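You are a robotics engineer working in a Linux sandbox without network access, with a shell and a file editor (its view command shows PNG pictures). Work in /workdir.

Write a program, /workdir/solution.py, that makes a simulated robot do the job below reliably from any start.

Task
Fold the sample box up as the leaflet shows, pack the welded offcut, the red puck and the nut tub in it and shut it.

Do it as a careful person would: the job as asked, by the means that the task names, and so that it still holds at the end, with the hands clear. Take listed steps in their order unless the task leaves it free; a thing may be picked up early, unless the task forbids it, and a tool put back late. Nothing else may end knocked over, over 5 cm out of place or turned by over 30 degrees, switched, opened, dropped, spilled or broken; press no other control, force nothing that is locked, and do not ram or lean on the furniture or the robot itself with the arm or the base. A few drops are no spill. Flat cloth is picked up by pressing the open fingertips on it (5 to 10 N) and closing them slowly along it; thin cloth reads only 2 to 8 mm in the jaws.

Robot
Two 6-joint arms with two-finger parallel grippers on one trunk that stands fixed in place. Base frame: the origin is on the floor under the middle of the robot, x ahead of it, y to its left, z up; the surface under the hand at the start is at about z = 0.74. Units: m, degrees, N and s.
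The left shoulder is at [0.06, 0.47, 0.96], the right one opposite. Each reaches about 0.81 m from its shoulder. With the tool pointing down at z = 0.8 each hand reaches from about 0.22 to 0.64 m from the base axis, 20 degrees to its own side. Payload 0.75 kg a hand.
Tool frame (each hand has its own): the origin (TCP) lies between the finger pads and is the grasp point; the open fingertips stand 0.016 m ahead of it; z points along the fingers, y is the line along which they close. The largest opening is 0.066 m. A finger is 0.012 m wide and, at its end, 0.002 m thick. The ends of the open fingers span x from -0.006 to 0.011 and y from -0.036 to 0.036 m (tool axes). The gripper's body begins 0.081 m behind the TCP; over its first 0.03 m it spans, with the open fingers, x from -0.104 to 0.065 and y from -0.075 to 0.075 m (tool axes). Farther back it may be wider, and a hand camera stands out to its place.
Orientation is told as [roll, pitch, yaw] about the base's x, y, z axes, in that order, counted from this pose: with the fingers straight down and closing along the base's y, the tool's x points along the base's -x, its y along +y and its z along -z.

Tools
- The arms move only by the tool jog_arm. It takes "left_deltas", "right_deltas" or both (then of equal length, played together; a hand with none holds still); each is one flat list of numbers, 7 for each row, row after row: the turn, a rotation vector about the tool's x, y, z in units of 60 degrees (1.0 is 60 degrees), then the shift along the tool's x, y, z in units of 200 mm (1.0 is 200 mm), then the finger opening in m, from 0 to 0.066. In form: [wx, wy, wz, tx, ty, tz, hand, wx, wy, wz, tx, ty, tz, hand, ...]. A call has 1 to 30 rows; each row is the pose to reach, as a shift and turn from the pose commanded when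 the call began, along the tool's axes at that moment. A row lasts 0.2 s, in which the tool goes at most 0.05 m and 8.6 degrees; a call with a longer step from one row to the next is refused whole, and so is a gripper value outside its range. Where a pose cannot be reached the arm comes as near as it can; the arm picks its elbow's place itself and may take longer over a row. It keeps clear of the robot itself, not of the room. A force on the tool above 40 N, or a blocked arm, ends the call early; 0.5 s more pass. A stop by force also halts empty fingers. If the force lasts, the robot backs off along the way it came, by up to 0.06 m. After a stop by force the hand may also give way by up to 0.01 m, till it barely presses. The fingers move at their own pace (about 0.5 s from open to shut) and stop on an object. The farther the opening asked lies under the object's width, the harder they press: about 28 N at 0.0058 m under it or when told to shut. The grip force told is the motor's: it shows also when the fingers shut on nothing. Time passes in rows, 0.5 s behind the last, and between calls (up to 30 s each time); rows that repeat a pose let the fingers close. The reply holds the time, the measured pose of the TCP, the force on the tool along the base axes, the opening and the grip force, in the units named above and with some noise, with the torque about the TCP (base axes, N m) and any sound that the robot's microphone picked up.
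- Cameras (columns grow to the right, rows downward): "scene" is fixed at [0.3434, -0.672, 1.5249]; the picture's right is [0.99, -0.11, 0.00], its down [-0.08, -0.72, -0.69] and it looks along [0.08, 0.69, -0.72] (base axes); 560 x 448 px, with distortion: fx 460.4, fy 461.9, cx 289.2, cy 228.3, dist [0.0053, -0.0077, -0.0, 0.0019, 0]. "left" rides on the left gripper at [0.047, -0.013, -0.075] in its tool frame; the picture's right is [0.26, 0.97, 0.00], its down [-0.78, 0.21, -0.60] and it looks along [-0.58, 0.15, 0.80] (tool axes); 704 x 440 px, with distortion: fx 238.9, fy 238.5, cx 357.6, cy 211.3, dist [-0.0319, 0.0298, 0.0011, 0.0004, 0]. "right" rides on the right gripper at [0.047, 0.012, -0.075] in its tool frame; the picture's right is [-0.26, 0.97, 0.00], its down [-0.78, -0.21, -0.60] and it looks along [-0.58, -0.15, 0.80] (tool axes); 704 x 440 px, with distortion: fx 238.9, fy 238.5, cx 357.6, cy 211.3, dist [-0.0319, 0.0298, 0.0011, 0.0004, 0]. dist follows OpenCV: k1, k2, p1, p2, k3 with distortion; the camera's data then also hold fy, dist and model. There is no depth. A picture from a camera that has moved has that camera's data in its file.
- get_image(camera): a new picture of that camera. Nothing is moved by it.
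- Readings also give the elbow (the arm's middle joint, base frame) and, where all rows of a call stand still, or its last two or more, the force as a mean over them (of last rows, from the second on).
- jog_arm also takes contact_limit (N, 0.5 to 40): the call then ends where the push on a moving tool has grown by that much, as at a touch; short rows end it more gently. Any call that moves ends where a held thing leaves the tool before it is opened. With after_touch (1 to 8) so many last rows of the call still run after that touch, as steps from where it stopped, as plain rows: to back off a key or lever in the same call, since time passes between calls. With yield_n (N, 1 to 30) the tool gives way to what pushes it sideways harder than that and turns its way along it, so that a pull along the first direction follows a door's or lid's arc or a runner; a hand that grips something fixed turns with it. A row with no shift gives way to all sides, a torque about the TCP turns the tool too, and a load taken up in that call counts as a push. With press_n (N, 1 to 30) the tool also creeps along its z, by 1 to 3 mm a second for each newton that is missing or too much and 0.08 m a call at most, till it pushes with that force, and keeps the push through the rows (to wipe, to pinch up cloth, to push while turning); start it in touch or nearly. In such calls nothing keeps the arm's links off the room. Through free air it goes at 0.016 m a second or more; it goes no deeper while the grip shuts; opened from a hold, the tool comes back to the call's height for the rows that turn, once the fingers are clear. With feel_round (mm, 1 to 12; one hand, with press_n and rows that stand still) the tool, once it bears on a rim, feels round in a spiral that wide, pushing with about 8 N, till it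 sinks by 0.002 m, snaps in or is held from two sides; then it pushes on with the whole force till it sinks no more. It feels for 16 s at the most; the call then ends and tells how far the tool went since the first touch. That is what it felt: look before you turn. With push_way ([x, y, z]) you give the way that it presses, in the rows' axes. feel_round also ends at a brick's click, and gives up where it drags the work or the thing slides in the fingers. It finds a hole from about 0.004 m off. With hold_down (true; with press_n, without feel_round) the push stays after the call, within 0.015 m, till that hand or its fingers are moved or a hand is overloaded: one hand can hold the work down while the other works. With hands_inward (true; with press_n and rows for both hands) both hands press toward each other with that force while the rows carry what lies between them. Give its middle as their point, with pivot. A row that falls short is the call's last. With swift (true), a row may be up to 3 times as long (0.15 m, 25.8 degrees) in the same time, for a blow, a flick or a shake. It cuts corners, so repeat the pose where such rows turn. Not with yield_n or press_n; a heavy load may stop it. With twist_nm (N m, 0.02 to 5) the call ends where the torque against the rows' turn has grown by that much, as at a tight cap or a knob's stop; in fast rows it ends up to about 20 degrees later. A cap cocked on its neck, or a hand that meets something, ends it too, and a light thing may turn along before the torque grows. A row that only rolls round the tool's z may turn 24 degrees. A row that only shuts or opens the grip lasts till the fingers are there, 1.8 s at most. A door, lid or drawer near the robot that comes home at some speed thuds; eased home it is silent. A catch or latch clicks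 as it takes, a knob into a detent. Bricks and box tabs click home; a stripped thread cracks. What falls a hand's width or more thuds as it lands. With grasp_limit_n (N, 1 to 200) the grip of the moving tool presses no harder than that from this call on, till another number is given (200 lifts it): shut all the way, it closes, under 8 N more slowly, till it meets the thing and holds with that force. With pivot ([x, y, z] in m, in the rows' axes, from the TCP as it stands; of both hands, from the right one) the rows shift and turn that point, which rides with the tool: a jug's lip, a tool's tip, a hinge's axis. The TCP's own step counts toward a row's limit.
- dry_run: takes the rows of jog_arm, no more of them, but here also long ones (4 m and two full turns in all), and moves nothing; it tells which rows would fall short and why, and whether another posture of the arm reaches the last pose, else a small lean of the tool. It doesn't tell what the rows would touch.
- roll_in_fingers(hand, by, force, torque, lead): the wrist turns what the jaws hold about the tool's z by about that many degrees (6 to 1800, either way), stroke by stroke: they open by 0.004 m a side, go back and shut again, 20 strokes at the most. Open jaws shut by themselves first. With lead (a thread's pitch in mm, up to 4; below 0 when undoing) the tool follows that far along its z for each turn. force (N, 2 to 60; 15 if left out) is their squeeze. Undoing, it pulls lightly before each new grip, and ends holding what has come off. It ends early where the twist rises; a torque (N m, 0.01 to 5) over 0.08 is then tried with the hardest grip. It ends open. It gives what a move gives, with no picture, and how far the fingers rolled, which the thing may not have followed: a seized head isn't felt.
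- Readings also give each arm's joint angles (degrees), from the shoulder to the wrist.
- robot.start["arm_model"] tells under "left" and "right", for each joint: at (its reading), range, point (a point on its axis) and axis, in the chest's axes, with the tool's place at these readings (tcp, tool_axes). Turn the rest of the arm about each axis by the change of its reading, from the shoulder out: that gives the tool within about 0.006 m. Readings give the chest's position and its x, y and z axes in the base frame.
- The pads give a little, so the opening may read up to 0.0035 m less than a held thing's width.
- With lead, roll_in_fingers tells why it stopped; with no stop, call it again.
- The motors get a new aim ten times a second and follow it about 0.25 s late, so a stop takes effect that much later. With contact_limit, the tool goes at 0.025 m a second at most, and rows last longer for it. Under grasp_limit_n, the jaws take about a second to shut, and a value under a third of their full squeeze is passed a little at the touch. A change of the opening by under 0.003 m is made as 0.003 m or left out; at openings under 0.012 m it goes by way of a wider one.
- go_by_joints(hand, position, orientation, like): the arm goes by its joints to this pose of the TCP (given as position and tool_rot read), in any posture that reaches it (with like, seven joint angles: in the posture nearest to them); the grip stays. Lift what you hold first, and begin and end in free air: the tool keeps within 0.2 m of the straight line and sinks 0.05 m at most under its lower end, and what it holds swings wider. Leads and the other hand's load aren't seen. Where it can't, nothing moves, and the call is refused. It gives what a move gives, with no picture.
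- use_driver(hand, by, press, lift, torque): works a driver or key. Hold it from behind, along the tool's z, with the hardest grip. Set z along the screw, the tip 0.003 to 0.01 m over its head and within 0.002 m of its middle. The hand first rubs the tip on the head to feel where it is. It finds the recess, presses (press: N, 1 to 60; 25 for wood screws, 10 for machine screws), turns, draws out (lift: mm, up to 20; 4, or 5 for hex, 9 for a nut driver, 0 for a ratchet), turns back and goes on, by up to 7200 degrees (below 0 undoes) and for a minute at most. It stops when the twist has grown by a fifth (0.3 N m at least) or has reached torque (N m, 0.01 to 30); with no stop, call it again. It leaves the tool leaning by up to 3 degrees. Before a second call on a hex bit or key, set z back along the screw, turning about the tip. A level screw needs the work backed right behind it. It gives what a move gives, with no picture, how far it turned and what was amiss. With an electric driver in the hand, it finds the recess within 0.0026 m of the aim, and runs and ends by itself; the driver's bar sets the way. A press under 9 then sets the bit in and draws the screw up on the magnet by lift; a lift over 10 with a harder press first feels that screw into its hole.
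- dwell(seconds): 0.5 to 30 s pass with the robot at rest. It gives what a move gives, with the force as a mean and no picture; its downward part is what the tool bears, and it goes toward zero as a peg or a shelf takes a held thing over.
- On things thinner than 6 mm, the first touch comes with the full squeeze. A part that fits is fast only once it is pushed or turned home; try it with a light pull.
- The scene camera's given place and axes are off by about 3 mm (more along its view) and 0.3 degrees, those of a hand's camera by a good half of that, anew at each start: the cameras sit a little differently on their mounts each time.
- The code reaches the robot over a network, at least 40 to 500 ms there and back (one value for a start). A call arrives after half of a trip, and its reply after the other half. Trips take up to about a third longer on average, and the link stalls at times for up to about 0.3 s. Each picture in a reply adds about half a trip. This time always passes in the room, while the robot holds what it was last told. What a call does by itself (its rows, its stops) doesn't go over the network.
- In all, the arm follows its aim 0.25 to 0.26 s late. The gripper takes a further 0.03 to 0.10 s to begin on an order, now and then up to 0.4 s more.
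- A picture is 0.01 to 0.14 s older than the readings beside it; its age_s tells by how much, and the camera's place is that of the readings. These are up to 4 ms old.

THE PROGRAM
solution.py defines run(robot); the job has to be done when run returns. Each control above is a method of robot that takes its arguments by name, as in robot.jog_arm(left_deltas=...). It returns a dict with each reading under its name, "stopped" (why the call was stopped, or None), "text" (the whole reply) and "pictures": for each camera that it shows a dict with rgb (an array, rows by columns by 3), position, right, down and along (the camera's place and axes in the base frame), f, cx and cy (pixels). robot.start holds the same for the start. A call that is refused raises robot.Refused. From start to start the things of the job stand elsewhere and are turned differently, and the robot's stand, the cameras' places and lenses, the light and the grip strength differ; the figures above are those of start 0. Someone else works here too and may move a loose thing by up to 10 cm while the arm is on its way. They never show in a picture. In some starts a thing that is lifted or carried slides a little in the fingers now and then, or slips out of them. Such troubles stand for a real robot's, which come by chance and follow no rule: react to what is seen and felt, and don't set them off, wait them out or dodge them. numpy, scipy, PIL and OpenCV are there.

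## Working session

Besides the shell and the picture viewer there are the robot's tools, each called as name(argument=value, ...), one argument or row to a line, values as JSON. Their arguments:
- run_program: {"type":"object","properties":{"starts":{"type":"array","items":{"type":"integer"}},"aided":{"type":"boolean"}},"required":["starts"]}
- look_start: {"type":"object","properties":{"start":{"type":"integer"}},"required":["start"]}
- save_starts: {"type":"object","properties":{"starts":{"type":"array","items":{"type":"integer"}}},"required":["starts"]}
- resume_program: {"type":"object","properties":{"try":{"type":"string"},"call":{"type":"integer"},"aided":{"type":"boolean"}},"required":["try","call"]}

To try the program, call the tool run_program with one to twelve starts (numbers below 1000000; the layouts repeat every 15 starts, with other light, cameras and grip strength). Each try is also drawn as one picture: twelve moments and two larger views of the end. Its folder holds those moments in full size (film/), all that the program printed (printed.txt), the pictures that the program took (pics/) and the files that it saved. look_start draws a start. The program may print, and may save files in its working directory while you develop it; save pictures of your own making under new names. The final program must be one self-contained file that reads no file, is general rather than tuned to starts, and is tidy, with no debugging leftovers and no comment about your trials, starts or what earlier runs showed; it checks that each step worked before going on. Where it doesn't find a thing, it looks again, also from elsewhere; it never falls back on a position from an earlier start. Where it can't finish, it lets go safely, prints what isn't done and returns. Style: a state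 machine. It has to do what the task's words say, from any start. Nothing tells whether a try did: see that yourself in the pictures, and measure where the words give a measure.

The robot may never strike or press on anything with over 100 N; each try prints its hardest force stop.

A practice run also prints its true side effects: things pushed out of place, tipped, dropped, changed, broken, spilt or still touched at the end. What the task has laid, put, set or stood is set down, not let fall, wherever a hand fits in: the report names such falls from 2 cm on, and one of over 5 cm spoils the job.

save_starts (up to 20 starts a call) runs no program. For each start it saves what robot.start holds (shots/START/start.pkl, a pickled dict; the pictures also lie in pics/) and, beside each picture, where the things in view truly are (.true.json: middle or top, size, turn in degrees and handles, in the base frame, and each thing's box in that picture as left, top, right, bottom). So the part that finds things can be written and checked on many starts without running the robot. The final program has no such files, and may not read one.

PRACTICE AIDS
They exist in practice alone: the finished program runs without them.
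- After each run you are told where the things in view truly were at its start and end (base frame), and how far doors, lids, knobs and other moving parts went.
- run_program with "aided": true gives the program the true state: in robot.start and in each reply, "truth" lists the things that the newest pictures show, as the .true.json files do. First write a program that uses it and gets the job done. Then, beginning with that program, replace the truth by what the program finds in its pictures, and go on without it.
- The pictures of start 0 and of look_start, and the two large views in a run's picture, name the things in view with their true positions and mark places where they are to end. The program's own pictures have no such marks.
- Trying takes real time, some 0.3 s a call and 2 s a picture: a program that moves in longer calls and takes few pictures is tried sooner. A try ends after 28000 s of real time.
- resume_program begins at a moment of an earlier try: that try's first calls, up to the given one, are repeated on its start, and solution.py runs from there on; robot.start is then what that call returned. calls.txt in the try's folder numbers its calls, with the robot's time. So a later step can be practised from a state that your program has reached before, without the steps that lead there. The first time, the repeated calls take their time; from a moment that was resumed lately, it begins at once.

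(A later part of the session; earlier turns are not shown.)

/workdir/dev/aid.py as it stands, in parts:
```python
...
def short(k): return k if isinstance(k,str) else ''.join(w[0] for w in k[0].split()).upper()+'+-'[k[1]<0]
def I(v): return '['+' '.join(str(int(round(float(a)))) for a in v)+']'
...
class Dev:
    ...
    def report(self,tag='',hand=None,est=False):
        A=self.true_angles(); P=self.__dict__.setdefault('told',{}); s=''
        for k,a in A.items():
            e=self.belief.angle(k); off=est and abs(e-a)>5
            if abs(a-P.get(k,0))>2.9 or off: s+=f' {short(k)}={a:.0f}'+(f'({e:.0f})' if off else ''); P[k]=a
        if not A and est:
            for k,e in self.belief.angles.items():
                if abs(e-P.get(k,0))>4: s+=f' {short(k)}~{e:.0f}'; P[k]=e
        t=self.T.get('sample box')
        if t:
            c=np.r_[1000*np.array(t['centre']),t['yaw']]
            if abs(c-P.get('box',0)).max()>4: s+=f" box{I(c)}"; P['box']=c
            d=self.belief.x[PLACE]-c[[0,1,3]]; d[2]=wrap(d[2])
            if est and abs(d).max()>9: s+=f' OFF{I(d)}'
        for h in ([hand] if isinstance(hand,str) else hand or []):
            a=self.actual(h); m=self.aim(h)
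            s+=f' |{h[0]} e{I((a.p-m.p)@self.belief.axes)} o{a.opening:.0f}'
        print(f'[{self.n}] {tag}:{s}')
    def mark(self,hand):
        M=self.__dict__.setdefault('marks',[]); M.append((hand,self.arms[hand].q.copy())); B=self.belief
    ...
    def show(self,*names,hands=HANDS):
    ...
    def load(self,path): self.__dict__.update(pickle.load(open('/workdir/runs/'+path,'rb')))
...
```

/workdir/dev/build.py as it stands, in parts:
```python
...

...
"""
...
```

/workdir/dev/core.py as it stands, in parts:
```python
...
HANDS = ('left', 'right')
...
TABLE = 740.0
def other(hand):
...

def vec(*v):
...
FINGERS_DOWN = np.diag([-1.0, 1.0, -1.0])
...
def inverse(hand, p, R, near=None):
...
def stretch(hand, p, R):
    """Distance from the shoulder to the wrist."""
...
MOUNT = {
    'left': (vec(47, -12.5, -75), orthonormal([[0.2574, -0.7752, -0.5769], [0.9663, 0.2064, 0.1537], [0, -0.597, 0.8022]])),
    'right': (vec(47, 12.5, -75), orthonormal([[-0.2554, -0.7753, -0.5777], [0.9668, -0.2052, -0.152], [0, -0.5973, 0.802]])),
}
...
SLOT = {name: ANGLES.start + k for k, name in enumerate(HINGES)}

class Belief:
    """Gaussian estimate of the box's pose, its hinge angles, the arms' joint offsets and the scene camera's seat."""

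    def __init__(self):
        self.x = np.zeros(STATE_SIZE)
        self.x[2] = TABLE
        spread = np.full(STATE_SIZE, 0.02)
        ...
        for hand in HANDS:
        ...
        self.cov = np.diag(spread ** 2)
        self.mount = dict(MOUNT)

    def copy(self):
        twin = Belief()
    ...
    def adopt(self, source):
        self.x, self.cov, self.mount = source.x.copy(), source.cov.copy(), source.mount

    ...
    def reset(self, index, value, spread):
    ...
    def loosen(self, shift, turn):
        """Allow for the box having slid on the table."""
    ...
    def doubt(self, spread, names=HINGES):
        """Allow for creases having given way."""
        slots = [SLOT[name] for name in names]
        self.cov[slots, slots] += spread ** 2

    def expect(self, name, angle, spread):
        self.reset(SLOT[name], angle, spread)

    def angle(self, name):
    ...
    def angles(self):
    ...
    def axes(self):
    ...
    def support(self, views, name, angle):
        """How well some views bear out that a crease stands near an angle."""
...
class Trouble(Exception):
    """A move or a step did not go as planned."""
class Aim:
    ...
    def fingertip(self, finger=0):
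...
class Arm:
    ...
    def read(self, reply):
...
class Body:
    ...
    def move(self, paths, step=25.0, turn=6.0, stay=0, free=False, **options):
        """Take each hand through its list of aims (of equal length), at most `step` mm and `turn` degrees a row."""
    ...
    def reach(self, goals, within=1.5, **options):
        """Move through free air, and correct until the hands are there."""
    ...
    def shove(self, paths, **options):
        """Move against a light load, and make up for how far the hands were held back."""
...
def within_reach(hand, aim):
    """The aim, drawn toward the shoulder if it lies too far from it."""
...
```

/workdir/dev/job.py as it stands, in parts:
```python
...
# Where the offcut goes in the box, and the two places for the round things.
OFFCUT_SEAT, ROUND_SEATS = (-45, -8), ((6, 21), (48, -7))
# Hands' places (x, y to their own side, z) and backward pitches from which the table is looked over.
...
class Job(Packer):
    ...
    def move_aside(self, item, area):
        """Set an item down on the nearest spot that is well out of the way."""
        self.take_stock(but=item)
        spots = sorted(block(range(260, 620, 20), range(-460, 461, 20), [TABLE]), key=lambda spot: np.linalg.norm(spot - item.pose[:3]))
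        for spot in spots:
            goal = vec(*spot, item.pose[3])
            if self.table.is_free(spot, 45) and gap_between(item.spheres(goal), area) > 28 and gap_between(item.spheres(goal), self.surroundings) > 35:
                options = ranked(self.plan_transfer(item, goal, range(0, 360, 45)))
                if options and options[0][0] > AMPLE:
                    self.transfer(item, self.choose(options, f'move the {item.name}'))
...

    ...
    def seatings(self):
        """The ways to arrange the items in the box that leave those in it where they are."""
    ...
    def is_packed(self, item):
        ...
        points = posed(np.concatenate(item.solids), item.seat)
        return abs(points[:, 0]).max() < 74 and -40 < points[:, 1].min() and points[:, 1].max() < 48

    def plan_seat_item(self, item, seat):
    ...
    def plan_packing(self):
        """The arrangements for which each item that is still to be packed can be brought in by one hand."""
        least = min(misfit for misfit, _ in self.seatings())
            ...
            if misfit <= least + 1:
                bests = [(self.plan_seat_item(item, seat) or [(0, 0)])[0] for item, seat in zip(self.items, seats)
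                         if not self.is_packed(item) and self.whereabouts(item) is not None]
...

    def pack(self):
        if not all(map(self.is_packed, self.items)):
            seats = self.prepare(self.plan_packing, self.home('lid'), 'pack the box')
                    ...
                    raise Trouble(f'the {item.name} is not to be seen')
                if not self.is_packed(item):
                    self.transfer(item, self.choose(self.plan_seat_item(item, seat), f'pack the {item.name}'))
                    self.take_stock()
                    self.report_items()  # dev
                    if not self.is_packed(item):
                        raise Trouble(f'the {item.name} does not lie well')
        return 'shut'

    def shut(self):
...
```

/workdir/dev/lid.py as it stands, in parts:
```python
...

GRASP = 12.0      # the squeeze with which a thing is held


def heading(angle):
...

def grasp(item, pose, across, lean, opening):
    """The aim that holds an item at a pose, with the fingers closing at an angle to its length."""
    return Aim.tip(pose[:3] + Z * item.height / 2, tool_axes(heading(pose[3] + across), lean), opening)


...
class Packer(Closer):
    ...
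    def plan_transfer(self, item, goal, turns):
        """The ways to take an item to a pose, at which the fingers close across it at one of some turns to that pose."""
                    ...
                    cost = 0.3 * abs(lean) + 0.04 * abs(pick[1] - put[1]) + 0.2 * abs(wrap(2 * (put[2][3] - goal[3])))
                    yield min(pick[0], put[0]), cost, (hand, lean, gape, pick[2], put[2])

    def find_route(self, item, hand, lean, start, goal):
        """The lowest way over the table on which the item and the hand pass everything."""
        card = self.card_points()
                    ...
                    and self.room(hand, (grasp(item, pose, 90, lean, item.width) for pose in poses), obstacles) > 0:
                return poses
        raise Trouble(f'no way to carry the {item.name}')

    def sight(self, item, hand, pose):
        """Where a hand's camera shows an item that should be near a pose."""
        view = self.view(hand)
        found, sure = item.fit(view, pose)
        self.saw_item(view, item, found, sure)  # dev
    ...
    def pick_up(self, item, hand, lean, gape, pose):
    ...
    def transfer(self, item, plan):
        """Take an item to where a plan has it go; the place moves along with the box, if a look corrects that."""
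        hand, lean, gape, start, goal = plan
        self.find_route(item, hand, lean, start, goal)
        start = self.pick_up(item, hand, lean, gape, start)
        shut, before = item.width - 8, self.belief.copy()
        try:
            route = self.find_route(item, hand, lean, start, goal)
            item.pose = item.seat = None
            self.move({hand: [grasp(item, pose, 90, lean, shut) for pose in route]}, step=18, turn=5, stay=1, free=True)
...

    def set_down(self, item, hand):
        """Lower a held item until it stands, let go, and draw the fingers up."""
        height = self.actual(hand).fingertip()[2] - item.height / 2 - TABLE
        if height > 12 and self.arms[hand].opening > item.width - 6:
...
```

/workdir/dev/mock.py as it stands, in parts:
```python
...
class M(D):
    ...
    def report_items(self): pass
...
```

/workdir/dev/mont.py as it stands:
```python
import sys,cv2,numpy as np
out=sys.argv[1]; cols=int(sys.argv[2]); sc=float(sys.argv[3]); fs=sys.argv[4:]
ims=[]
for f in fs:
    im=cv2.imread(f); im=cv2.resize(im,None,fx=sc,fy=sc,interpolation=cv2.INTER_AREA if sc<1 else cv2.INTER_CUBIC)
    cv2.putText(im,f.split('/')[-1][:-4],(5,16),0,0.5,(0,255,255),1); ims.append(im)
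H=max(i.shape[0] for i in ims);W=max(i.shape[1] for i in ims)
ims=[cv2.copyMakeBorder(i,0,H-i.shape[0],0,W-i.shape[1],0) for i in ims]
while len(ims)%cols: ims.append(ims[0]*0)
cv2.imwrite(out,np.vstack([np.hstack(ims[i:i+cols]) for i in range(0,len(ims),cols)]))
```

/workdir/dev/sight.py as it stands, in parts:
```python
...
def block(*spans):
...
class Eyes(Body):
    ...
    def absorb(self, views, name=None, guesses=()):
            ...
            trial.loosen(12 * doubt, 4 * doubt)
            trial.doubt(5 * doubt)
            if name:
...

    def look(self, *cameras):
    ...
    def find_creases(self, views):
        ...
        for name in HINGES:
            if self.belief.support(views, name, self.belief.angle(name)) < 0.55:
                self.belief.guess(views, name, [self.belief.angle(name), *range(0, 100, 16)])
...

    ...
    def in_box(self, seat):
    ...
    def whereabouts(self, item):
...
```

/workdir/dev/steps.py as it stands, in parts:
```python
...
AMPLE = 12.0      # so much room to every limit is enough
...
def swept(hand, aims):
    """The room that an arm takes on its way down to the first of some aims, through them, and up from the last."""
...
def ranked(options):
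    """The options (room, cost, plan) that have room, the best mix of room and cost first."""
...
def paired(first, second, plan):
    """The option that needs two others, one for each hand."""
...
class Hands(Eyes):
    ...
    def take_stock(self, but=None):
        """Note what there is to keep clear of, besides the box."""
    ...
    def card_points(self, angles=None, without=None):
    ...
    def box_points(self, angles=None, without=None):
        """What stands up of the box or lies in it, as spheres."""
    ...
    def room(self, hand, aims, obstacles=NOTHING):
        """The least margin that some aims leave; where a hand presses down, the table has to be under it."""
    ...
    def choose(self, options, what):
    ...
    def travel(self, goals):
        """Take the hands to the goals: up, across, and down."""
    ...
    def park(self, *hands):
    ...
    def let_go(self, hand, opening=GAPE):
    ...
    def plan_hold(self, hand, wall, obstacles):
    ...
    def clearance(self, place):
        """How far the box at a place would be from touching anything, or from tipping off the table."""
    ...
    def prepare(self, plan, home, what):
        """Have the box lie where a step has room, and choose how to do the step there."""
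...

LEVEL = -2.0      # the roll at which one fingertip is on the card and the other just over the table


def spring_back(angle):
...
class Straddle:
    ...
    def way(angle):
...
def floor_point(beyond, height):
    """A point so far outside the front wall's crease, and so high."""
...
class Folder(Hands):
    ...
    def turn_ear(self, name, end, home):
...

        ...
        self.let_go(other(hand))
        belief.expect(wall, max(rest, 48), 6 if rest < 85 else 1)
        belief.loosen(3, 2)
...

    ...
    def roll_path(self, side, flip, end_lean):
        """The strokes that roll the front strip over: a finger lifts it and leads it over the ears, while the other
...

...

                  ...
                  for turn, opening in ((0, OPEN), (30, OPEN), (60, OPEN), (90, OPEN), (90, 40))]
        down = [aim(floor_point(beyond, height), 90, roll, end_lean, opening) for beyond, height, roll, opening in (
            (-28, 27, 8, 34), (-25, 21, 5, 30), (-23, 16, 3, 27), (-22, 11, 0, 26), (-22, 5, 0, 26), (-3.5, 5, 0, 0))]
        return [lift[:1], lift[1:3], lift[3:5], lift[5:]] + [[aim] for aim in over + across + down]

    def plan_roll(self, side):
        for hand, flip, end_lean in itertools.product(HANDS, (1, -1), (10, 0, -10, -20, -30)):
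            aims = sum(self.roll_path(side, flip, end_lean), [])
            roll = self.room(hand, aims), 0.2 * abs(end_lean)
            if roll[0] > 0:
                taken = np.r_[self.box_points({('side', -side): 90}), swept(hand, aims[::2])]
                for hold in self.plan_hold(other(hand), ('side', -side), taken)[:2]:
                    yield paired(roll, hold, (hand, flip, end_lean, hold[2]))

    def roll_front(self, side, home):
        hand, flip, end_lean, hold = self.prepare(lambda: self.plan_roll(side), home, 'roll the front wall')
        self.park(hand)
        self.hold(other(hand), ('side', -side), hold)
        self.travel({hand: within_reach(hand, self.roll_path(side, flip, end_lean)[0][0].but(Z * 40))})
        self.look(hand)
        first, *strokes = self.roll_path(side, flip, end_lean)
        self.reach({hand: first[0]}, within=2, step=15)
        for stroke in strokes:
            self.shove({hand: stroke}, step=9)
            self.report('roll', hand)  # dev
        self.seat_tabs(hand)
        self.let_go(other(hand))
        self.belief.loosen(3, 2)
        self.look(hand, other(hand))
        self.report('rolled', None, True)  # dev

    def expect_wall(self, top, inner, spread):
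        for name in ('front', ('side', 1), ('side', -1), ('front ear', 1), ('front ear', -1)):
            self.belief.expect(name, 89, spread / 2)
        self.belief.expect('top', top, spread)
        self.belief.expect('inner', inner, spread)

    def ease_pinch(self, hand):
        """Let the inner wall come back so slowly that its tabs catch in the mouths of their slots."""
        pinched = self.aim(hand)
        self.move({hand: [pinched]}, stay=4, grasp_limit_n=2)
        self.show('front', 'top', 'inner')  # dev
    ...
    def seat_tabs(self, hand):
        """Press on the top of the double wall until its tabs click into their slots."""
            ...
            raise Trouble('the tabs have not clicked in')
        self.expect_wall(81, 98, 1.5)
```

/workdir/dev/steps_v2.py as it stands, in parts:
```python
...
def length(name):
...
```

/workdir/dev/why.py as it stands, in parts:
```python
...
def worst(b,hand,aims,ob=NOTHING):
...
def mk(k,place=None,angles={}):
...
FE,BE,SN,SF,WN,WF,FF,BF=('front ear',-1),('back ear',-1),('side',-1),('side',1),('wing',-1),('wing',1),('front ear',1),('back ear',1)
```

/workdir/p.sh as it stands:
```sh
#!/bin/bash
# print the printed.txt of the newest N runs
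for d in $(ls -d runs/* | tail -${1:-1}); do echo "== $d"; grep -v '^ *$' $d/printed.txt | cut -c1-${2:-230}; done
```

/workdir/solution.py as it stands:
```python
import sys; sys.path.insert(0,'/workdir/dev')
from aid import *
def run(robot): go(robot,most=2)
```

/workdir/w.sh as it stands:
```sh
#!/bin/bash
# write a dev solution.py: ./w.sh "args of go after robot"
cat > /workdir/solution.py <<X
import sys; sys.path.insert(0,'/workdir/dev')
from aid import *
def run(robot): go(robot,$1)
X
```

```bash
cd /workdir/dev; python3 - <<'E'
s=open('steps.py').read()
a=s.index("        down = [aim(floor_point(beyond"); b=s.index("    def expect_wall")
s=s[:a]+'''        down = [aim(floor_point(beyond, height), 90, roll, end_lean, opening) for beyond, height, roll, opening in (
            (-28, 27, 8, 34), (-25, 21, 5, 30), (-23, 16, 3, 27), (-23, 11, 0, 27), (-24, 4, 0, 28), (-3.5, 5, 0, 0))]
        return [lift[:1], lift[1:3], lift[3:5], lift[5:]] + [[aim] for aim in over + across], down

    def plan_roll(self, side):
        for hand, flip, end_lean in itertools.product(HANDS, (1, -1), (10, 0, -10, -20, -30)):
            strokes, down = self.roll_path(side, flip, end_lean)
            aims = sum(strokes, []) + down
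            roll = self.room(hand, aims), 0.2 * abs(end_lean)
            if roll[0] > 0:
                taken = np.r_[self.box_points({('side', -side): 90}), swept(hand, aims[::2])]
                for hold in self.plan_hold(other(hand), ('side', -side), taken)[:2]:
                    yield paired(roll, hold, (hand, flip, end_lean, hold[2]))

    def roll_front(self, side, home):
        hand, flip, end_lean, hold = self.prepare(lambda: self.plan_roll(side), home, 'roll the front wall')

        def path():
            return self.roll_path(side, flip, end_lean)
        self.park(hand)
        self.hold(other(hand), ('side', -side), hold)
        self.travel({hand: within_reach(hand, path()[0][0][0].but(Z * 40))})
        self.look(hand)
        first, *strokes = path()[0]
        self.reach({hand: first[0]}, within=2, step=15)
        for stroke in strokes:
            self.shove({hand: stroke}, step=9)
            self.report('roll', hand)  # dev
        self.expect_wall(76, 38, 8)
        self.belief.loosen(5, 2)
        with contextlib.suppress(Trouble):
            self.look(other(hand), hand)
        self.report('mid', None, True)  # dev
        self.show('front', 'top', 'inner')  # dev
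        self.pinch_wall(hand, *path()[1])
        self.seat_tabs(hand)
        self.let_go(other(hand))
        self.belief.loosen(3, 2)
        self.look(hand, other(hand))
        self.report('rolled', None, True)  # dev

    def pinch_wall(self, hand, *path):
        """Slide one finger down the inner wall to its foot, and pinch that toward the front wall."""
        *down, low, shut = path
        for aim in down:
            self.shove({hand: [aim]}, step=9)
            self.report('roll', hand)  # dev
        for wider in (0, 3, 6):
            wide = low.but(self.belief.axes[:, 1] * wider / 2, low.opening + wider)
            self.move({hand: [wide, wide.but(push=-Z * 9)]}, stay=1)
            self.report('roll: low', hand)  # dev
            self.move({hand: [wide]})
            self.test_pinch(hand, shut)  # dev
            self.move({hand: [shut]}, step=9, stay=1)
            self.report('roll: shut', hand)  # dev
            if self.arms[hand].opening < 12:
                return
        raise Trouble('the inner wall does not fold in')

'''+s[b:]
open('steps.py','w').write(s)
s=open('aid.py').read()
s=s.replace("    def mark(self,hand):","""    def test_pinch(self,hand,shut):
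        for f in getattr(self,'limits',()):
            self.move({hand:[shut]},step=9,stay=6,grasp_limit_n=f); self.report(f'limit {f} grip {self.arms[hand].grip}',hand)
    def mark(self,hand):""")
s=s.replace("if est and abs(d).max()>9: s+=f' OFF{I(d)}'","if est and (abs(d).max()>9 or tag=='mid'): s+=f' OFF{I(d)}'")
open('aid.py','w').write(s)
E
cd ..; ./w.sh "'roll_front_wall','074_start17/state_309.pkl',most=0,stop_at='fold_back_ears',limits=(10,14,18,22,200)"
```

```text
(no output)
```

resume_program(
  try="074_start17",
  call=309,
  aided=true,
)

```text
start 17: the program ran to its end; ended at 705 s after 90 calls; force stops 0; side effects: none; picture: runs/075_start17/film.png
truly, at the start (base frame, m): sample box middle [0.377, 0.057, 0.741], turned 161.0 degrees; welded offcut middle [0.304, -0.361, 0.751], turned 99.0 degrees; sample box inside top [0.377, 0.055, 0.743], turned 161.0 degrees; red puck middle [0.383, -0.244, 0.75], turned 92.0 degrees; nut tub middle [0.313, 0.297, 0.753], turned 27.0 degrees; sample box right front ear middle [0.307, 0.165, 0.741], turned to -0.0 degrees (shut 90.0, open 0.0); sample box lid flap middle [0.306, -0.149, 0.741], turned to 0.0 degrees (shut 90.0, open 0.0); sample box right side middle [0.28, 0.091, 0.741], turned to 0.0 degrees (shut 90.0, open 0.0); sample box left lid wing middle [0.415, -0.118, 0.741], turned to 0.0 degrees (shut 90.0, open 0.0); sample box front wall middle [0.403, 0.13, 0.741], turned to -0.0 degrees (shut 90.0, open 0.0); sample box wall top middle [0.41, 0.151, 0.741], turned to -0.0 degrees (shut 90.0, open 0.0); sample box inner wall middle [0.417, 0.171, 0.741], turned to 0.0 degrees (shut 90.0, open 0.0); sample box lid middle [0.328, -0.085, 0.741], turned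 to -0.0 degrees (shut 90.0, open 0.0); sample box right back ear middle [0.256, 0.018, 0.741], turned to 0.0 degrees (shut 90.0, open 0.0); sample box back wall middle [0.352, -0.017, 0.741], turned to -0.0 degrees (shut 90.0, open 0.0); sample box left back ear middle [0.449, -0.049, 0.741], turned to 0.0 degrees (shut 90.0, open 0.0)
truly, at the end (base frame, m): sample box middle [0.416, -0.015, 0.741], turned 172.0 degrees; welded offcut middle [0.304, -0.361, 0.751], turned 99.0 degrees; sample box inside top [0.416, -0.017, 0.743], turned 172.0 degrees; red puck middle [0.378, -0.295, 0.75], turned 92.0 degrees; nut tub middle [0.313, 0.297, 0.753], turned 27.0 degrees; sample box left back ear middle [0.489, -0.102, 0.76], turned to -1.0 degrees (shut 90.0, open 0.0); sample box left side middle [0.499, -0.026, 0.76], turned to 89.8 degrees (shut 90.0, open 0.0); sample box wall top middle [0.423, 0.04, 0.779], turned to 80.9 degrees (shut 90.0, open 0.0); sample box inner wall middle [0.423, 0.037, 0.761], turned to 97.9 degrees (shut 90.0, open 0.0); sample box front wall middle [0.424, 0.044, 0.76], turned to 89.2 degrees (shut 90.0, open 0.0); sample box left front ear middle [0.484, 0.032, 0.76], turned to 89.5 degrees (shut 90.0, open 0.0); sample box back wall middle [0.406, -0.092, 0.742], turned to 0.0 degrees (shut 90.0, open 0.0); sample box right side middle [0.332, -0.004, 0.76], turned to 88.1 degrees (shut 90.0, open 0.0); sample box left lid wing middle [0.488, -0.179, 0.743], turned to 8.3 degrees (shut 90.0, open 0.0); sample box lid middle [0.396, -0.164, 0.742], turned to -0.1 degrees (shut 90.0, open 0.0); sample box right back ear middle [0.32, -0.08, 0.76], turned to -3.5 degrees (shut 90.0, open 0.0)
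truly, parts that move: sample box right front ear turns from 90 (shut) to 0 (open) degrees: -0 at the start, -38 to 151.7 on the way, 89.4 at the end; sample box lid flap turns from 90 (shut) to 0 (open) degrees: 0 at the start, 0 to 0 on the way, 0 at the end; sample box right side turns from 90 (shut) to 0 (open) degrees: 0 at the start, -1 to 143.3 on the way, 88.1 at the end; sample box left lid wing turns from 90 (shut) to 0 (open) degrees: 0 at the start, 0 to 41 on the way, 8.3 at the end; sample box front wall turns from 90 (shut) to 0 (open) degrees: -0 at the start, -0 to 92 on the way, 89.2 at the end; sample box wall top turns from 90 (shut) to 0 (open) degrees: -0 at the start, -0.6 to 98.2 on the way, 80.9 at the end; sample box inner wall turns from 90 (shut) to 0 (open) degrees: 0 at the start, -0.6 to 108.7 on the way, 97.9 at the end; sample box lid turns from 90 (shut) to 0 (open) degrees: -0 at the start, -0.1 to 5.7 on the way, -0.1 at the end
```

```bash
cd /workdir; ./p.sh 1 170 | sed -n '/roll the front/,$p' | awk 'NR<5||NR>14'
```

```text
  > roll the front wall room 22: l -1 -10 [-84 35 8][0 -5 -9]
   look 347 0.68 0.81
[349] pinched: S-=90 |r e[-2 0 2] o2
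[356] roll: front=17 |l e[0 -13 -6] o0
[367] roll: front=85 top=69 FE+=92 FE-=89 |l e[-2 4 7] o66
[368] roll: FE+=88 |l e[1 3 7] o66
[369] roll: top=73 inner=27 S+=84 FE+=96 |l e[1 5 5] o66
[370] roll: top=78 FE+=88 |l e[1 4 5] o66
[371] roll: top=90 S+=90 |l e[0 0 1] o40
[373] mid: top=90(78) inner=27(40) OFF[3 -4 -1]
       front=82.3 top=89.6 inner=27.4 [43 -58 32] [-83 33 8]
[374] roll: top=96 inner=31 |l e[-1 -2 -1] o34
[375] roll: |l e[-2 1 1] o30
[376] roll: front=88 inner=47 |l e[-2 0 1] o26
[377] roll: inner=55 |l e[-1 -1 0] o26
[378] roll: low: |l e[0 -2 -1] o30
[380] limit 10 grip 9.6: inner=60 box[418 -15 741 172] |l e[1 -1 1] o24
[381] limit 14 grip 12.0: |l e[0 -1 1] o23
[382] limit 18 grip 14.5: top=74 inner=97 |l e[0 -5 1] o15
[383] limit 22 grip 20.7: inner=109 |l e[0 -8 0] o9
[384] limit 200 grip 20.9: |l e[0 -7 1] o9
[385] roll: shut: |l e[0 -7 1] o9
       front=89.8 top=72.4 inner=107.8 [42 -63 7] [-82 31 8]
       front=89.4 top=75.8 inner=102.8 [43 -62 7] [-82 31 8]
   look 389 0.63 0.54
  > press the tabs in room 31: [25 -54 42][-2 0 -10]
   !! 394 {'heard': 'click, click'}
[394] pressed: top=81 inner=98 |l e[-1 -1 -1] o0
       front=89.2 top=80.9 inner=97.9 [25 -55 41] [-83 32 8]
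       front=89.2 top=80.9 inner=97.9 [25 -55 41] [-83 32 8]
       front=89.2 top=80.9 inner=97.9 [25 -55 41] [-83 32 8]
[399] rolled:
== fold_back_ears n=399 t=705 cpu=8
```

```bash
cd /workdir/dev; python3 - <<'E'
s=open('steps.py').read()
s=s.replace("            self.test_pinch(hand, shut)  # dev\n","")
open('steps.py','w').write(s)
E
grep -v '^ *$' ../runs/074_start16/printed.txt | cut -c1-150 | sed -n '1,/== raise_handle/p' | grep -v ' item [0-9]'; cat > q6.py <<'E'
from why import *
b=M.__new__(M); b.load('074_start16/state_626.pkl'); M.loud=True
print({short(k):round(v) for k,v in b.belief.angles.items()}, b.belief.x[PLACE])
for it in b.items:
    print(it.name,it.pose)
    for m,seats in b.seatings():
        seat=seats[b.items.index(it)]; o=b.plan_seat_item(it,seat); print('  ',seat,(round(o[0][0]),o[0][2][:2]) if o else None)
E
python3 q6.py; cd ../runs/074_start16;  python3 ../../dev/mont.py /tmp/m.png 2 1 film/09*.png $(ls look_626.jpg look_625.jpg look_619.jpg)
```

```text
== survey n=0 t=0 cpu=1
   items fcut [423 -84 115] e[0 3] puck [567 -65 0] e[1 -1]  tub [307 3 0] e[-3 1]
[8] survey: box[441 147 741 34]
== clear_table n=8 t=8 cpu=10
  > move the welded offcut room 19: r 0 66.0 [423 -84 740 295] [540 -200 740 295]
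[14] grasped: |r e[1 0 0] o40
[24] set down: |r e[0 -1 3] o50
  > move the red puck room 16: r 30 66.0 [567 -65 740 30] [600 -140 740 0]
[33] grasped: |r e[4 0 3] o39
[40] set down: |r e[1 0 5] o49
  > move the nut tub room 33: l -20 66.0 [307 3 740 60] [260 380 740 0]
[50] grasped: |l e[0 3 -2] o41
[59] set down: |l e[1 -3 1] o51
== raise_handle n=60 t=88 cpu=12
{'front': 98, 'top': 83, 'inner': 98, 'back': 43, 'lid': -1, 'flap': 54, 'S+': 89, 'FE+': 89, 'BE+': 93, 'W+': 95, 'S-': 91, 'FE-': 89, 'BE-': 99, 'W-': 106} [410.1 -19.7 -22.4]
welded offcut [ 538. -201.  740.  295.]
   [-45.  -8.   3.   0.] None
   [-45.  -8.   3.   0.] None
   [45. -8.  3.  0.] None
   [45. -8.  3.  0.] None
red puck [ 598.  -139.5  740.     0. ]
   [ 6. 21.  3.  0.] (16, ('right', -30))
   [48. -7.  3.  0.] (7, ('right', 20))
   [-6. 21.  3.  0.] (16, ('right', 30))
   [-48.  -7.   3.   0.] (11, ('right', -20))
nut tub [261. 379. 740.   0.]
   [48. -7.  3.  0.] (13, ('left', -30))
   [ 6. 21.  3.  0.] (28, ('left', -30))
   [-48.  -7.   3.   0.] (10, ('left', -20))
   [-6. 21.  3.  0.] (30, ('left', -30))
```

View /tmp/m.png

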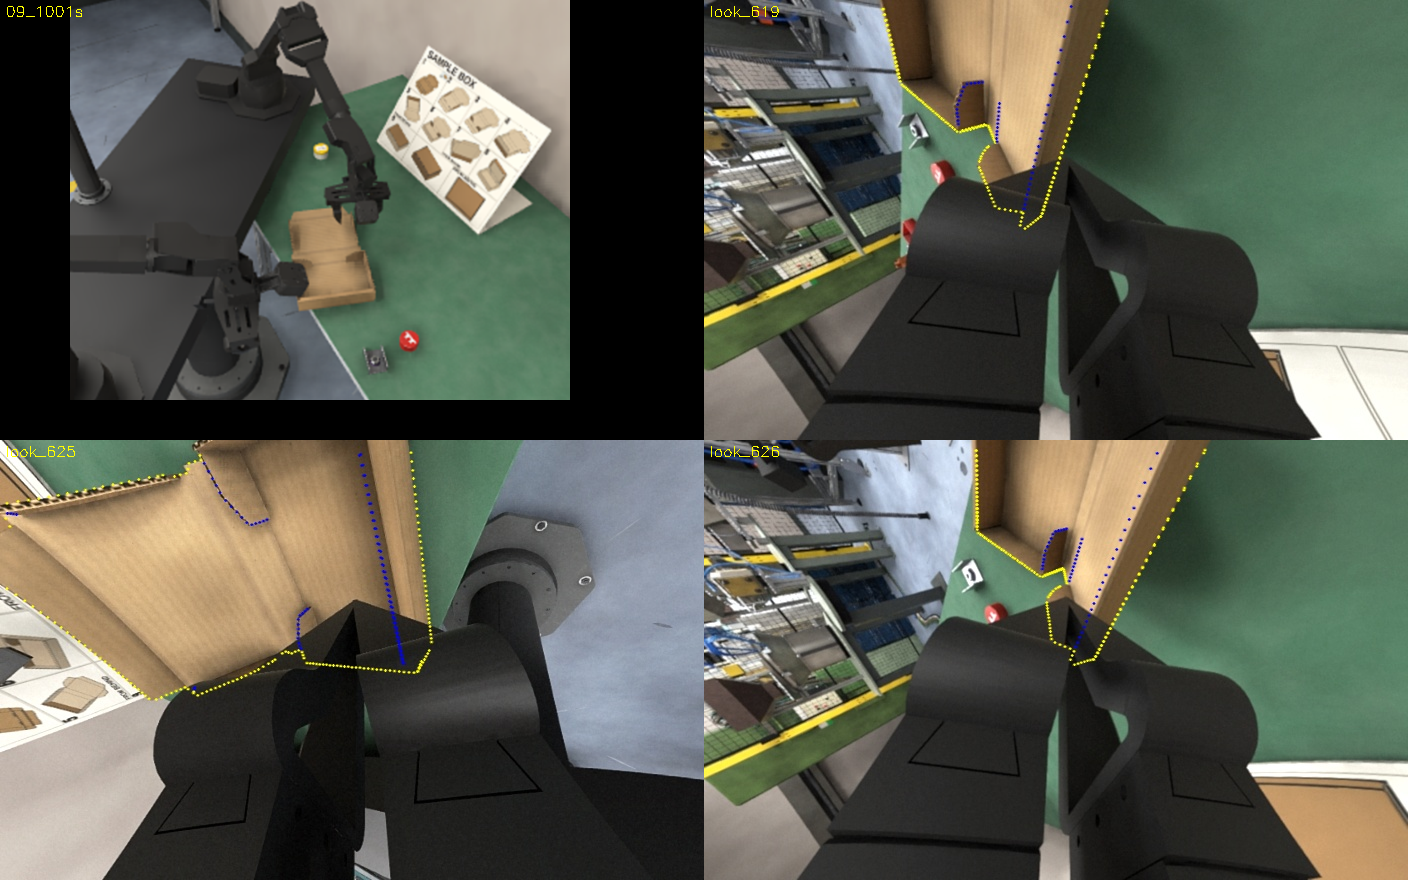

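```bash
cd /workdir/dev; python3 - <<'E'
s=open('core.py').read()
s=s.replace('''        self.mount = dict(MOUNT)
''','''        self.mount = dict(MOUNT)
        self.locked = ()   # the creases that cannot move any more
''')
s=s.replace("self.x, self.cov, self.mount = source.x.copy(), source.cov.copy(), source.mount","self.x, self.cov, self.mount, self.locked = source.x.copy(), source.cov.copy(), source.mount, source.locked")
s=s.replace("slots = [SLOT[name] for name in names]","slots = [SLOT[name] for name in names if name not in self.locked]")
s=s.replace('''class Belief:
    """Gaussian estimate of the box's pose, its hinge angles, the arms' joint offsets and the scene camera's seat."""
''','''class Belief:
    """Gaussian estimate of the box's pose, its hinge angles, the arms' joint offsets and the scene camera's seat."""
    locked = ()  # dev
''')
open('core.py','w').write(s)
s=open('sight.py').read()
s=s.replace("trial.doubt(5 * doubt)","trial.doubt(4 * doubt)")
s=s.replace("if self.belief.support(views, name, self.belief.angle(name)) < 0.55:","if name not in self.belief.locked and self.belief.support(views, name, self.belief.angle(name)) < 0.55:")
open('sight.py','w').write(s)
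s=open('steps.py').read()
s=s.replace('''        for name in ('front', ('side', 1), ('side', -1), ('front ear', 1), ('front ear', -1)):
            self.belief.expect(name, 89, spread / 2)''','''        for name in UPRIGHTS:
            self.belief.expect(name, 89, spread / 2)''')
s=s.replace('''        self.expect_wall(81, 98, 1.5)''','''        self.expect_wall(82, 97, 0.6)
        self.belief.locked = (*UPRIGHTS, 'top', 'inner')''')
s=s.replace('''LEVEL = -2.0      # the roll at which one fingertip is on the card and the other just over the table
''','''LEVEL = -2.0      # the roll at which one fingertip is on the card and the other just over the table
UPRIGHTS = ('front', ('side', 1), ('side', -1), ('front ear', 1), ('front ear', -1))   # held by the double wall
''')
s=s.replace('''    def expect(self, name, angle, spread):''','''XX''')
open('steps.py','w').write(s)
s=open('core.py').read()
s=s.replace('''    def expect(self, name, angle, spread):
        self.reset(SLOT[name], angle, spread)''','''    def expect(self, name, angle, spread):
        if name not in self.locked:
            self.reset(SLOT[name], angle, spread)''')
open('core.py','w').write(s)
s=open('steps.py').read()
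s=s.replace("belief.expect(wall, max(rest, 48), 6 if rest < 85 else 1)","belief.expect(wall, max(rest, 48), 6)")
open('steps.py','w').write(s)
s=open('job.py').read()
s=s.replace("OFFCUT_SEAT, ROUND_SEATS = (-45, -8), ((6, 21), (48, -7))","OFFCUT_SEAT, ROUND_SEATS = (-43, -8), ((6, 23), (46, -7))")
s=s.replace("abs(points[:, 0]).max() < 74 and -40 < points[:, 1].min() and points[:, 1].max() < 48","abs(points[:, 0]).max() < 76 and -41 < points[:, 1].min() and points[:, 1].max() < 51")
s=s.replace('''        """Set an item down on the nearest spot that is well out of the way."""
        self.take_stock(but=item)
        spots = sorted(block(range(260, 620, 20), range(-460, 461, 20), [TABLE]), key=lambda spot: np.linalg.norm(spot - item.pose[:3]))
        for spot in spots:
            goal = vec(*spot, item.pose[3])
''','''        """Set an item down on the nearest spot that is well out of the way and within easy reach."""
        self.take_stock(but=item)
        start = self.whereabouts(item)
        spots = [spot for spot in block(range(260, 620, 20), range(-460, 461, 20), [TABLE])
                 if min(stretch(hand, spot, FINGERS_DOWN) for hand in HANDS) < 560 and np.linalg.norm(spot - start[:3]) > 40]
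        for spot in sorted(spots, key=lambda spot: np.linalg.norm(spot - start[:3])):
            goal = vec(*spot, start[3])
''')
s=s.replace("if options and options[0][0] > AMPLE:","if options and options[0][0] > 6:")
s=s.replace('''        """The arrangements for which each item that is still to be packed can be brought in by one hand."""''','''        """The arrangements of the items; one that needs an item to be set down on the way has next to no room."""''')
s=s.replace("(self.plan_seat_item(item, seat) or [(0, 0)])[0]","(self.plan_seat_item(item, seat) or [(1, 50)])[0]")
s=s.replace('''                if not self.is_packed(item):
                    self.transfer(item, self.choose(self.plan_seat_item(item, seat), f'pack the {item.name}'))
                    self.take_stock()
                    self.report_items()  # dev
                    if not self.is_packed(item):
                        raise Trouble(f'the {item.name} does not lie well')
        return 'shut'
''','''                if not self.is_packed(item):
                    self.pack_item(item, seat)
        return 'shut'
''')
s=s.replace('''    def pack(self):
''','''    def pack_item(self, item, seat):
        if not self.plan_seat_item(item, seat):
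            self.move_aside(item, self.card_points())
        self.transfer(item, self.choose(self.plan_seat_item(item, seat), f'pack the {item.name}'))
        self.take_stock()
        self.report_items()  # dev
        if not self.is_packed(item):
            raise Trouble(f'the {item.name} does not lie well')

    def pack(self):
''')
open('job.py','w').write(s)
s=open('lid.py').read()
s=s.replace("GRASP = 12.0      # the squeeze with which a thing is held\n","GRASP = 12.0      # the squeeze with which a thing is held\nGRASP_HEIGHT = 8.0\n")
s=s.replace("pose[:3] + Z * item.height / 2, tool_axes","pose[:3] + Z * GRASP_HEIGHT, tool_axes")
s=s.replace("fingertip()[2] - item.height / 2 - TABLE","fingertip()[2] - GRASP_HEIGHT - TABLE")
s=s.replace("def grasp(item, pose, across, lean, opening):\n    \"\"\"The aim that holds an item at a pose, with the fingers closing at an angle to its length.\"\"\"","def grasp(pose, lean, opening):\n    \"\"\"The aim that holds an item at a pose, with the fingers closing across its length.\"\"\"")
s=s.replace("heading(pose[3] + across)","heading(pose[3] + 90)")
import re
s=re.sub(r"grasp\(item, (\w+), 90, ",r"grasp(\1, ",s)
open('lid.py','w').write(s)
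E
grep -n "grasp(" lid.py | cut -c1-150 | head -14; python3 mock.py 1 11 | cut -c1-600
```

```text
122:def grasp(pose, lean, opening):
149:                aim = grasp(pose, lean, opening)
169:                    and self.room(hand, (grasp(pose, lean, item.width) for pose in poses), obstacles) > 0:
185:        self.travel({hand: within_reach(hand, grasp(pose, lean, gape).but(Z * 70))})
187:        self.reach({hand: grasp(pose, lean, gape).but(Z * 28)}, within=2.5)
189:        self.reach({hand: grasp(pose, lean, gape)}, within=2, step=12)
190:        self.move({hand: [grasp(pose, lean, item.width - 8)]}, stay=6, grasp_limit_n=GRASP)
201:        held = pose + np.r_[self.actual(hand).p - grasp(pose, lean, 0).p, 0]
216:            self.move({hand: [grasp(pose, lean, shut) for pose in route]}, step=18, turn=5, stay=1, free=True)
220:            aim = grasp(goal, lean, shut).but(-self.slippage(item, hand, lean, route[-1]))
1 edge [364, 221] leaf 420 [441 147 34] foldanear 10;[441 147 34] fold_frontear 10;[405 -40 25] fold_flap 13;[410 -20 -22] pack_box 14;[410 -20 -22] pack_weldedoffcut 14;The box is folded, packed and shut.
   t=1251 n=465 cpu=27
11 edge [194, 193] leaf 615 [405 45 -208] bend_side 14;[405 40 -205] fold_flap 13;[395 -5 -168] pack_box 7;[395 -5 -168] pack_weldedoffcut 7;pack: no way to carry the welded offcut
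   FAIL
   t=1083 n=401 cpu=41
```

```bash
cd /workdir/dev; cat > q6.py <<'E'
from why import *
b=mk(11,[410,20,-158],{'front':89,'top':82,'inner':97,'back':41,'flap':52,FE:89,FF:89,SN:89,SF:89,BE:93,BF:93,WN:92,WF:92})
it=b.items[0]; print([i.pose for i in b.items]); b.take_stock(but=it); ob=b.box_points()
for lean in (-30,-20,-10,0,10,20,30):
    print(lean,'pick',[(worst(b,'right',[a,a.but(Z*55)],ob),round(inverse('right',a.p,a.R)[5])) for t in (0,180) for a in [grasp(it.pose+vec(0,0,0,t),lean,66)]],
     'put',[(worst(b,'right',[a,a.but(Z*55)],ob),round(inverse('right',a.p,a.R)[5])) for x in (-43,43) for t in (0,180) for a in [grasp(b.in_box(vec(x,-8,3,t)),lean,50)]])
E
python3 q6.py | cut -c1-260
```

```text
11 edge [194, 193] leaf 615 
[array([ 278., -220.,  740.,  113.]), array([ 441., -344.,  740., -112.]), array([282., 275., 740.,  23.])]
-30 pick [('plate:-9', -31), ('plate:30', 44)] put [('obst9:-7', -126), ('reach:-151', 30), ('obst9:-7', -107), ('reach:-75', 33)]
-20 pick [('plate:1', -38), ('plate:25', 65)] put [('q1(62):6', -139), ('reach:-122', 29), ('obst9:9', -127), ('reach:-47', 33)]
-10 pick [('plate:8', -48), ('plate:21', 92)] put [('reach:-21', -147), ('reach:-91', 30), ('obst5:20', -138), ('reach:-18', 33)]
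0 pick [('plate:13', -64), ('plate:16', 115)] put [('reach:-53', -149), ('reach:-59', 31), ('q1(58):12', -144), ('q1(59):10', 35)]
10 pick [('plate:18', -87), ('plate:11', 132)] put [('reach:-85', -150), ('reach:-27', 33), ('reach:-12', -147), ('q1(52):21', 41)]
20 pick [('plate:23', -113), ('plate:5', 142)] put [('reach:-116', -151), ('q1(64):3', 40), ('reach:-42', -147), ('obst10:17', 52)]
30 pick [('plate:27', -135), ('plate:-6', 148)] put [('reach:-146', -150), ('obst10:3', 53), ('reach:-70', -147), ('obst10:3', 71)]
```

```bash
cd /workdir/dev; cat > q6.py <<'E'
from why import *
b=mk(11,[410,20,-158],{'front':89,'top':82,'inner':97,'back':41,'flap':52,FE:89,FF:89,SN:89,SF:89,BE:93,BF:93,WN:92,WF:92})
for it in b.items:
    print(it.name,it.pose,end=' ')
    for m,seats in b.seatings():
        seat=seats[b.items.index(it)]; o=b.plan_seat_item(it,seat); print('  ',I(seat[:2]),(round(o[0][0]),o[0][2][:2]) if o else None,end='')
    print()
b.take_stock(); print(b.clearance(b.belief.x[PLACE]))
it=b.items[0]; b.take_stock(but=it); o=b.plan_seat_item(it,vec(43,-8,3,0))[0][2]; b.find_route(it,o[0],o[1],o[3],o[4])
E
python3 q6.py 2>&1 | tail -6 | cut -c1-260
```

```text
11 edge [194, 193] leaf 615 
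welded offcut [ 278. -220.  740.  113.]    [-43 -8] (3, ('right', 20))   [-43 -8] (3, ('right', 20))   [43 -8] (18, ('right', 10))   [43 -8] (18, ('right', 10))
red puck [ 441. -344.  740. -112.]    [6 23] (29, ('right', -30))   [46 -7] (23, ('right', -10))   [-6 23] (27, ('right', -30))   [-46 -7] (16, ('right', 30))
nut tub [282. 275. 740.  23.]    [46 -7] (18, ('left', 0))   [6 23] (14, ('left', -20))   [-46 -7] (12, ('left', 10))   [-6 23] (14, ('left', -20))
95.34256875986088
```

```bash
cd /workdir/dev; python3 mock.py 11 | grep -i 'offcut\|puck\|tub\|pack' | cut -c1-200
```

```text
  > move the welded offcut room 18: r -30 66.0 [278 -220 740 293] [260 -260 740 293]
== pack n=394 t=1065 cpu=21
  > pack the box room 7: [43 -8 3 0] [-6 23 3 0] [-46 -7 3 0]
  > pack the welded offcut room 7: r -20 66.0 [260 -260 740 293] [351 -6 743 -168]
pack: no way to carry the welded offcut
```

```bash
cd /workdir/dev; python3 - <<'E'
s=open('lid.py').read()
s=s.replace('''        """The lowest way over the table on which the item and the hand pass everything."""''','''        """The lowest way over the table on which the item and the hand pass everything, or None."""''')
s=s.replace('''                return poses
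        raise Trouble(f'no way to carry the {item.name}')
''','''                return poses
        return None

    def with_routes(self, item, options):
        """The best few of some ways to take an item somewhere for which there is a route."""
        return list(itertools.islice((option for option in ranked(options)[:24] if self.find_route(item, *option[2][1:])), 3))
''')
s=s.replace("(hand, lean, gape, pick[2], put[2])","(gape, hand, lean, pick[2], put[2])")
s=s.replace('''        hand, lean, gape, start, goal = plan
        self.find_route(item, hand, lean, start, goal)
        start = self.pick_up(item, hand, lean, gape, start)
        shut, before = item.width - 8, self.belief.copy()
        try:
            route = self.find_route(item, hand, lean, start, goal)
''','''        gape, hand, lean, start, goal = plan
        route = self.find_route(item, hand, lean, start, goal)
        start = self.pick_up(item, hand, lean, gape, start)
        route[0] = vec(*start[:2], route[0][2], start[3])
        shut, before = item.width - 8, self.belief.copy()
        try:
''')
open('lid.py','w').write(s)
s=open('job.py').read()
s=s.replace("range(260, 620, 20)","range(300, 620, 20)")
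s=s.replace("options = ranked(self.plan_transfer(item, goal, range(0, 360, 45)))","options = self.with_routes(item, self.plan_transfer(item, goal, range(0, 360, 45)))")
s=s.replace('''        if not self.plan_seat_item(item, seat):
            self.move_aside(item, self.card_points())
        self.transfer(item, self.choose(self.plan_seat_item(item, seat), f'pack the {item.name}'))''','''        if not self.with_routes(item, self.plan_seat_item(item, seat)):
            self.move_aside(item, self.card_points())
        self.transfer(item, self.choose(self.with_routes(item, self.plan_seat_item(item, seat)), f'pack the {item.name}'))''')
open('job.py','w').write(s)
E
(python3 mock.py 13 0 1 2 3 4 5 6 > /tmp/m1.txt 2>&1 & python3 mock.py 7 8 9 10 11 12 14 > /tmp/m2.txt 2>&1; wait); cat /tmp/m1.txt /tmp/m2.txt | sed -E 's/\[[-0-9 ]*\] [a-z_]* 1[0-4];//g; s/edge.*leaf [0-9]*//' | paste - - | cut -c1-200
```

```text
13  [418 -5 -11] foldanear 9;[418 -5 -11] fold_frontear 9;The box is folded, packed and shut.	   t=1221 n=453 cpu=23
0  The box is folded, packed and shut.	   t=1223 n=455 cpu=22
1  The box is folded, packed and shut.	   t=1244 n=463 cpu=25
2  The box is folded, packed and shut.	   t=1194 n=450 cpu=24
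3  [378 -15 -14] foldanear 4;[378 -15 -14] fold_frontear 4;The box is folded, packed and shut.	   t=1198 n=442 cpu=23
4   carry 9;The box is folded, packed and shut.	   t=1213 n=448 cpu=26
5  The box is folded, packed and shut.	   t=1218 n=453 cpu=24
6  The box is folded, packed and shut.	   t=1185 n=441 cpu=24
7  The box is folded, packed and shut.	   t=1208 n=451 cpu=24
8  The box is folded, packed and shut.	   t=1216 n=453 cpu=23
9  [453 92 -162] foldanear 5;[453 92 -162] fold_frontear 5;The box is folded, packed and shut.	   t=1198 n=451 cpu=24
10  The box is folded, packed and shut.	   t=1200 n=451 cpu=24
11  The box is folded, packed and shut.	   t=1205 n=450 cpu=23
12  The box is folded, packed and shut.	   t=1215 n=453 cpu=25
14  [405 -40 -19] foldanear 6;[405 -40 -19] fold_frontear 6;The box is folded, packed and shut.	   t=1197 n=442 cpu=25
```

```bash
cd /workdir
cd dev; python3 build.py
```

```text
2218 lines
```

run_program(
  starts=[51],
)

```text
start 51: the program ran to its end; ended at 1042 s after 482 calls; force stops 0; side effects: none; picture: runs/076_start51/film.png
truly, at the start (base frame, m): sample box middle [0.429, -0.058, 0.741], turned 32.0 degrees; welded offcut middle [0.474, -0.252, 0.751], turned -65.0 degrees; sample box inside top [0.428, -0.057, 0.743], turned 32.0 degrees; red puck middle [0.51, -0.323, 0.75], turned 6.0 degrees; nut tub middle [0.406, 0.322, 0.753], turned -2.0 degrees; sample box lid middle [0.35, 0.069, 0.741], turned to -0.0 degrees (shut 90.0, open 0.0); sample box lid flap middle [0.314, 0.127, 0.741], turned to 0.0 degrees (shut 90.0, open 0.0); sample box back wall middle [0.388, 0.008, 0.741], turned to -0.0 degrees (shut 90.0, open 0.0); sample box left lid wing middle [0.27, 0.022,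 0.741], turned to 0.0 degrees (shut 90.0, open 0.0); sample box right lid wing middle [0.427, 0.12, 0.741], turned to 0.0 degrees (shut 90.0, open 0.0); sample box left front ear middle [0.384, -0.179, 0.741], turned to 0.0 degrees (shut 90.0, open 0.0); sample box left back ear middle [0.302, -0.047, 0.741], turned to 0.0 degrees (shut 90.0, open 0.0); sample box right back ear middle [0.475, 0.061, 0.741], turned to 0.0 degrees (shut 90.0, open 0.0); sample box inner wall middle [0.494, -0.161, 0.741], turned to 0.0 degrees (shut 90.0, open 0.0); sample box wall top middle [0.482, -0.143, 0.741], turned to -0.0 degrees (shut 90.0, open 0.0); sample box front wall middle [0.471, -0.124, 0.741], turned to -0.0 degrees (shut 90.0, open 0.0)
truly, at the end (base frame, m): sample box middle [0.418, 0.015, 0.742], turned 10.0 degrees; welded offcut middle [0.474, -0.252, 0.751], turned -65.0 degrees; sample box inside top [0.417, 0.017, 0.743], turned 10.0 degrees; red puck middle [0.51, -0.323, 0.75], turned 6.0 degrees; nut tub middle [0.406, 0.322, 0.753], turned -2.0 degrees; sample box lid flap middle [0.38, 0.23, 0.742], turned to 0.1 degrees (shut 90.0, open 0.0); sample box lid middle [0.392, 0.163, 0.742], turned to 0.0 degrees (shut 90.0, open 0.0); sample box left lid wing middle [0.3, 0.15, 0.744], turned to 9.0 degrees (shut 90.0, open 0.0); sample box right lid wing middle [0.483, 0.182, 0.743], turned to 8.0 degrees (shut 90.0, open 0.0); sample box left back ear middle [0.315, 0.075, 0.759], turned to -1.0 degrees (shut 90.0, open 0.0); sample box back wall middle [0.404, 0.092, 0.742], turned to -0.0 degrees (shut 90.0, open 0.0); sample box left front ear middle [0.36, -0.056, 0.766], turned to 77.6 degrees (shut 90.0, open 0.0); sample box wall top middle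 [0.432, -0.067, 0.773], turned to 29.5 degrees (shut 90.0, open 0.0); sample box inner wall middle [0.43, -0.053, 0.786], turned to 68.0 degrees (shut 90.0, open 0.0); sample box right back ear middle [0.493, 0.107, 0.759], turned to -0.8 degrees (shut 90.0, open 0.0); sample box front wall middle [0.43, -0.055, 0.756], turned to 49.5 degrees (shut 90.0, open 0.0)
truly, parts that move: sample box lid turns from 90 (shut) to 0 (open) degrees: -0 at the start, -0.1 to 7.3 on the way, 0 at the end; sample box lid flap turns from 90 (shut) to 0 (open) degrees: 0 at the start, 0 to 0.1 on the way, 0.1 at the end; sample box back wall turns from 90 (shut) to 0 (open) degrees: -0 at the start, -4.8 to 12.9 on the way, -0 at the end; sample box left lid wing turns from 90 (shut) to 0 (open) degrees: 0 at the start, 0 to 47.4 on the way, 9 at the end; sample box right lid wing turns from 90 (shut) to 0 (open) degrees: 0 at the start, 0 to 41.9 on the way, 8 at the end; sample box left front ear turns from 90 (shut) to 0 (open) degrees: 0 at the start, -45.3 to 145.4 on the way, 77.6 at the end; sample box left back ear turns from 90 (shut) to 0 (open) degrees: 0 at the start, -2.9 to 1 on the way, -1 at the end; sample box right back ear turns from 90 (shut) to 0 (open) degrees: 0 at the start, -2.2 to 1.4 on the way, -0.8 at the end
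roll_front_wall: the box does not look as it should
roll_front_wall: the box does not look as it should
roll_front_wall: the box does not look as it should
roll_front_wall: the box does not look as it should
roll_front_wall: the box does not look as it should
roll_front_wall: the box does not look as it should
roll_front_wall: the box does not look as it should
Not done: roll front wall, and what follows it.
```

```bash
cd /workdir; ./p.sh 1; cp solution.py fallback1.py; ./w.sh "most=3"
```

```text
== runs/076_start51
roll_front_wall: the box does not look as it should
roll_front_wall: the box does not look as it should
roll_front_wall: the box does not look as it should
roll_front_wall: the box does not look as it should
roll_front_wall: the box does not look as it should
roll_front_wall: the box does not look as it should
roll_front_wall: the box does not look as it should
Not done: roll front wall, and what follows it.
```

```bash
cd /workdir/runs/076_start51; grep -c . calls.txt; ls pics | grep png | awk -F_ '{printf "%s_%s ",$1,substr($2,1,1)}' | cut -c400-900; cd /workdir; ./w.sh "most=1,stop_at='fold_back_ears'"
```

```text
482
_r 314_r 317_l 322_r 330_r 331_l 335_l 341_l 344_l 349_r 370_l 371_r 383_r 386_r 394_l 395_r 397_l 398_r 400_s 402_l 408_r 415_l 416_r 418_l 419_r 421_s 423_l 429_r 437_l 438_r 440_l 441_r 443_s 445_l 452_r 460_l 461_r 463_l 464_r 466_s 468_l 475_r 483_l 484_r 486_l 487_r 489_s 491_l 498_r 506_l 507_r 509_l 510_r 512_s 514_l 520_l 522_l 529_r 
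```

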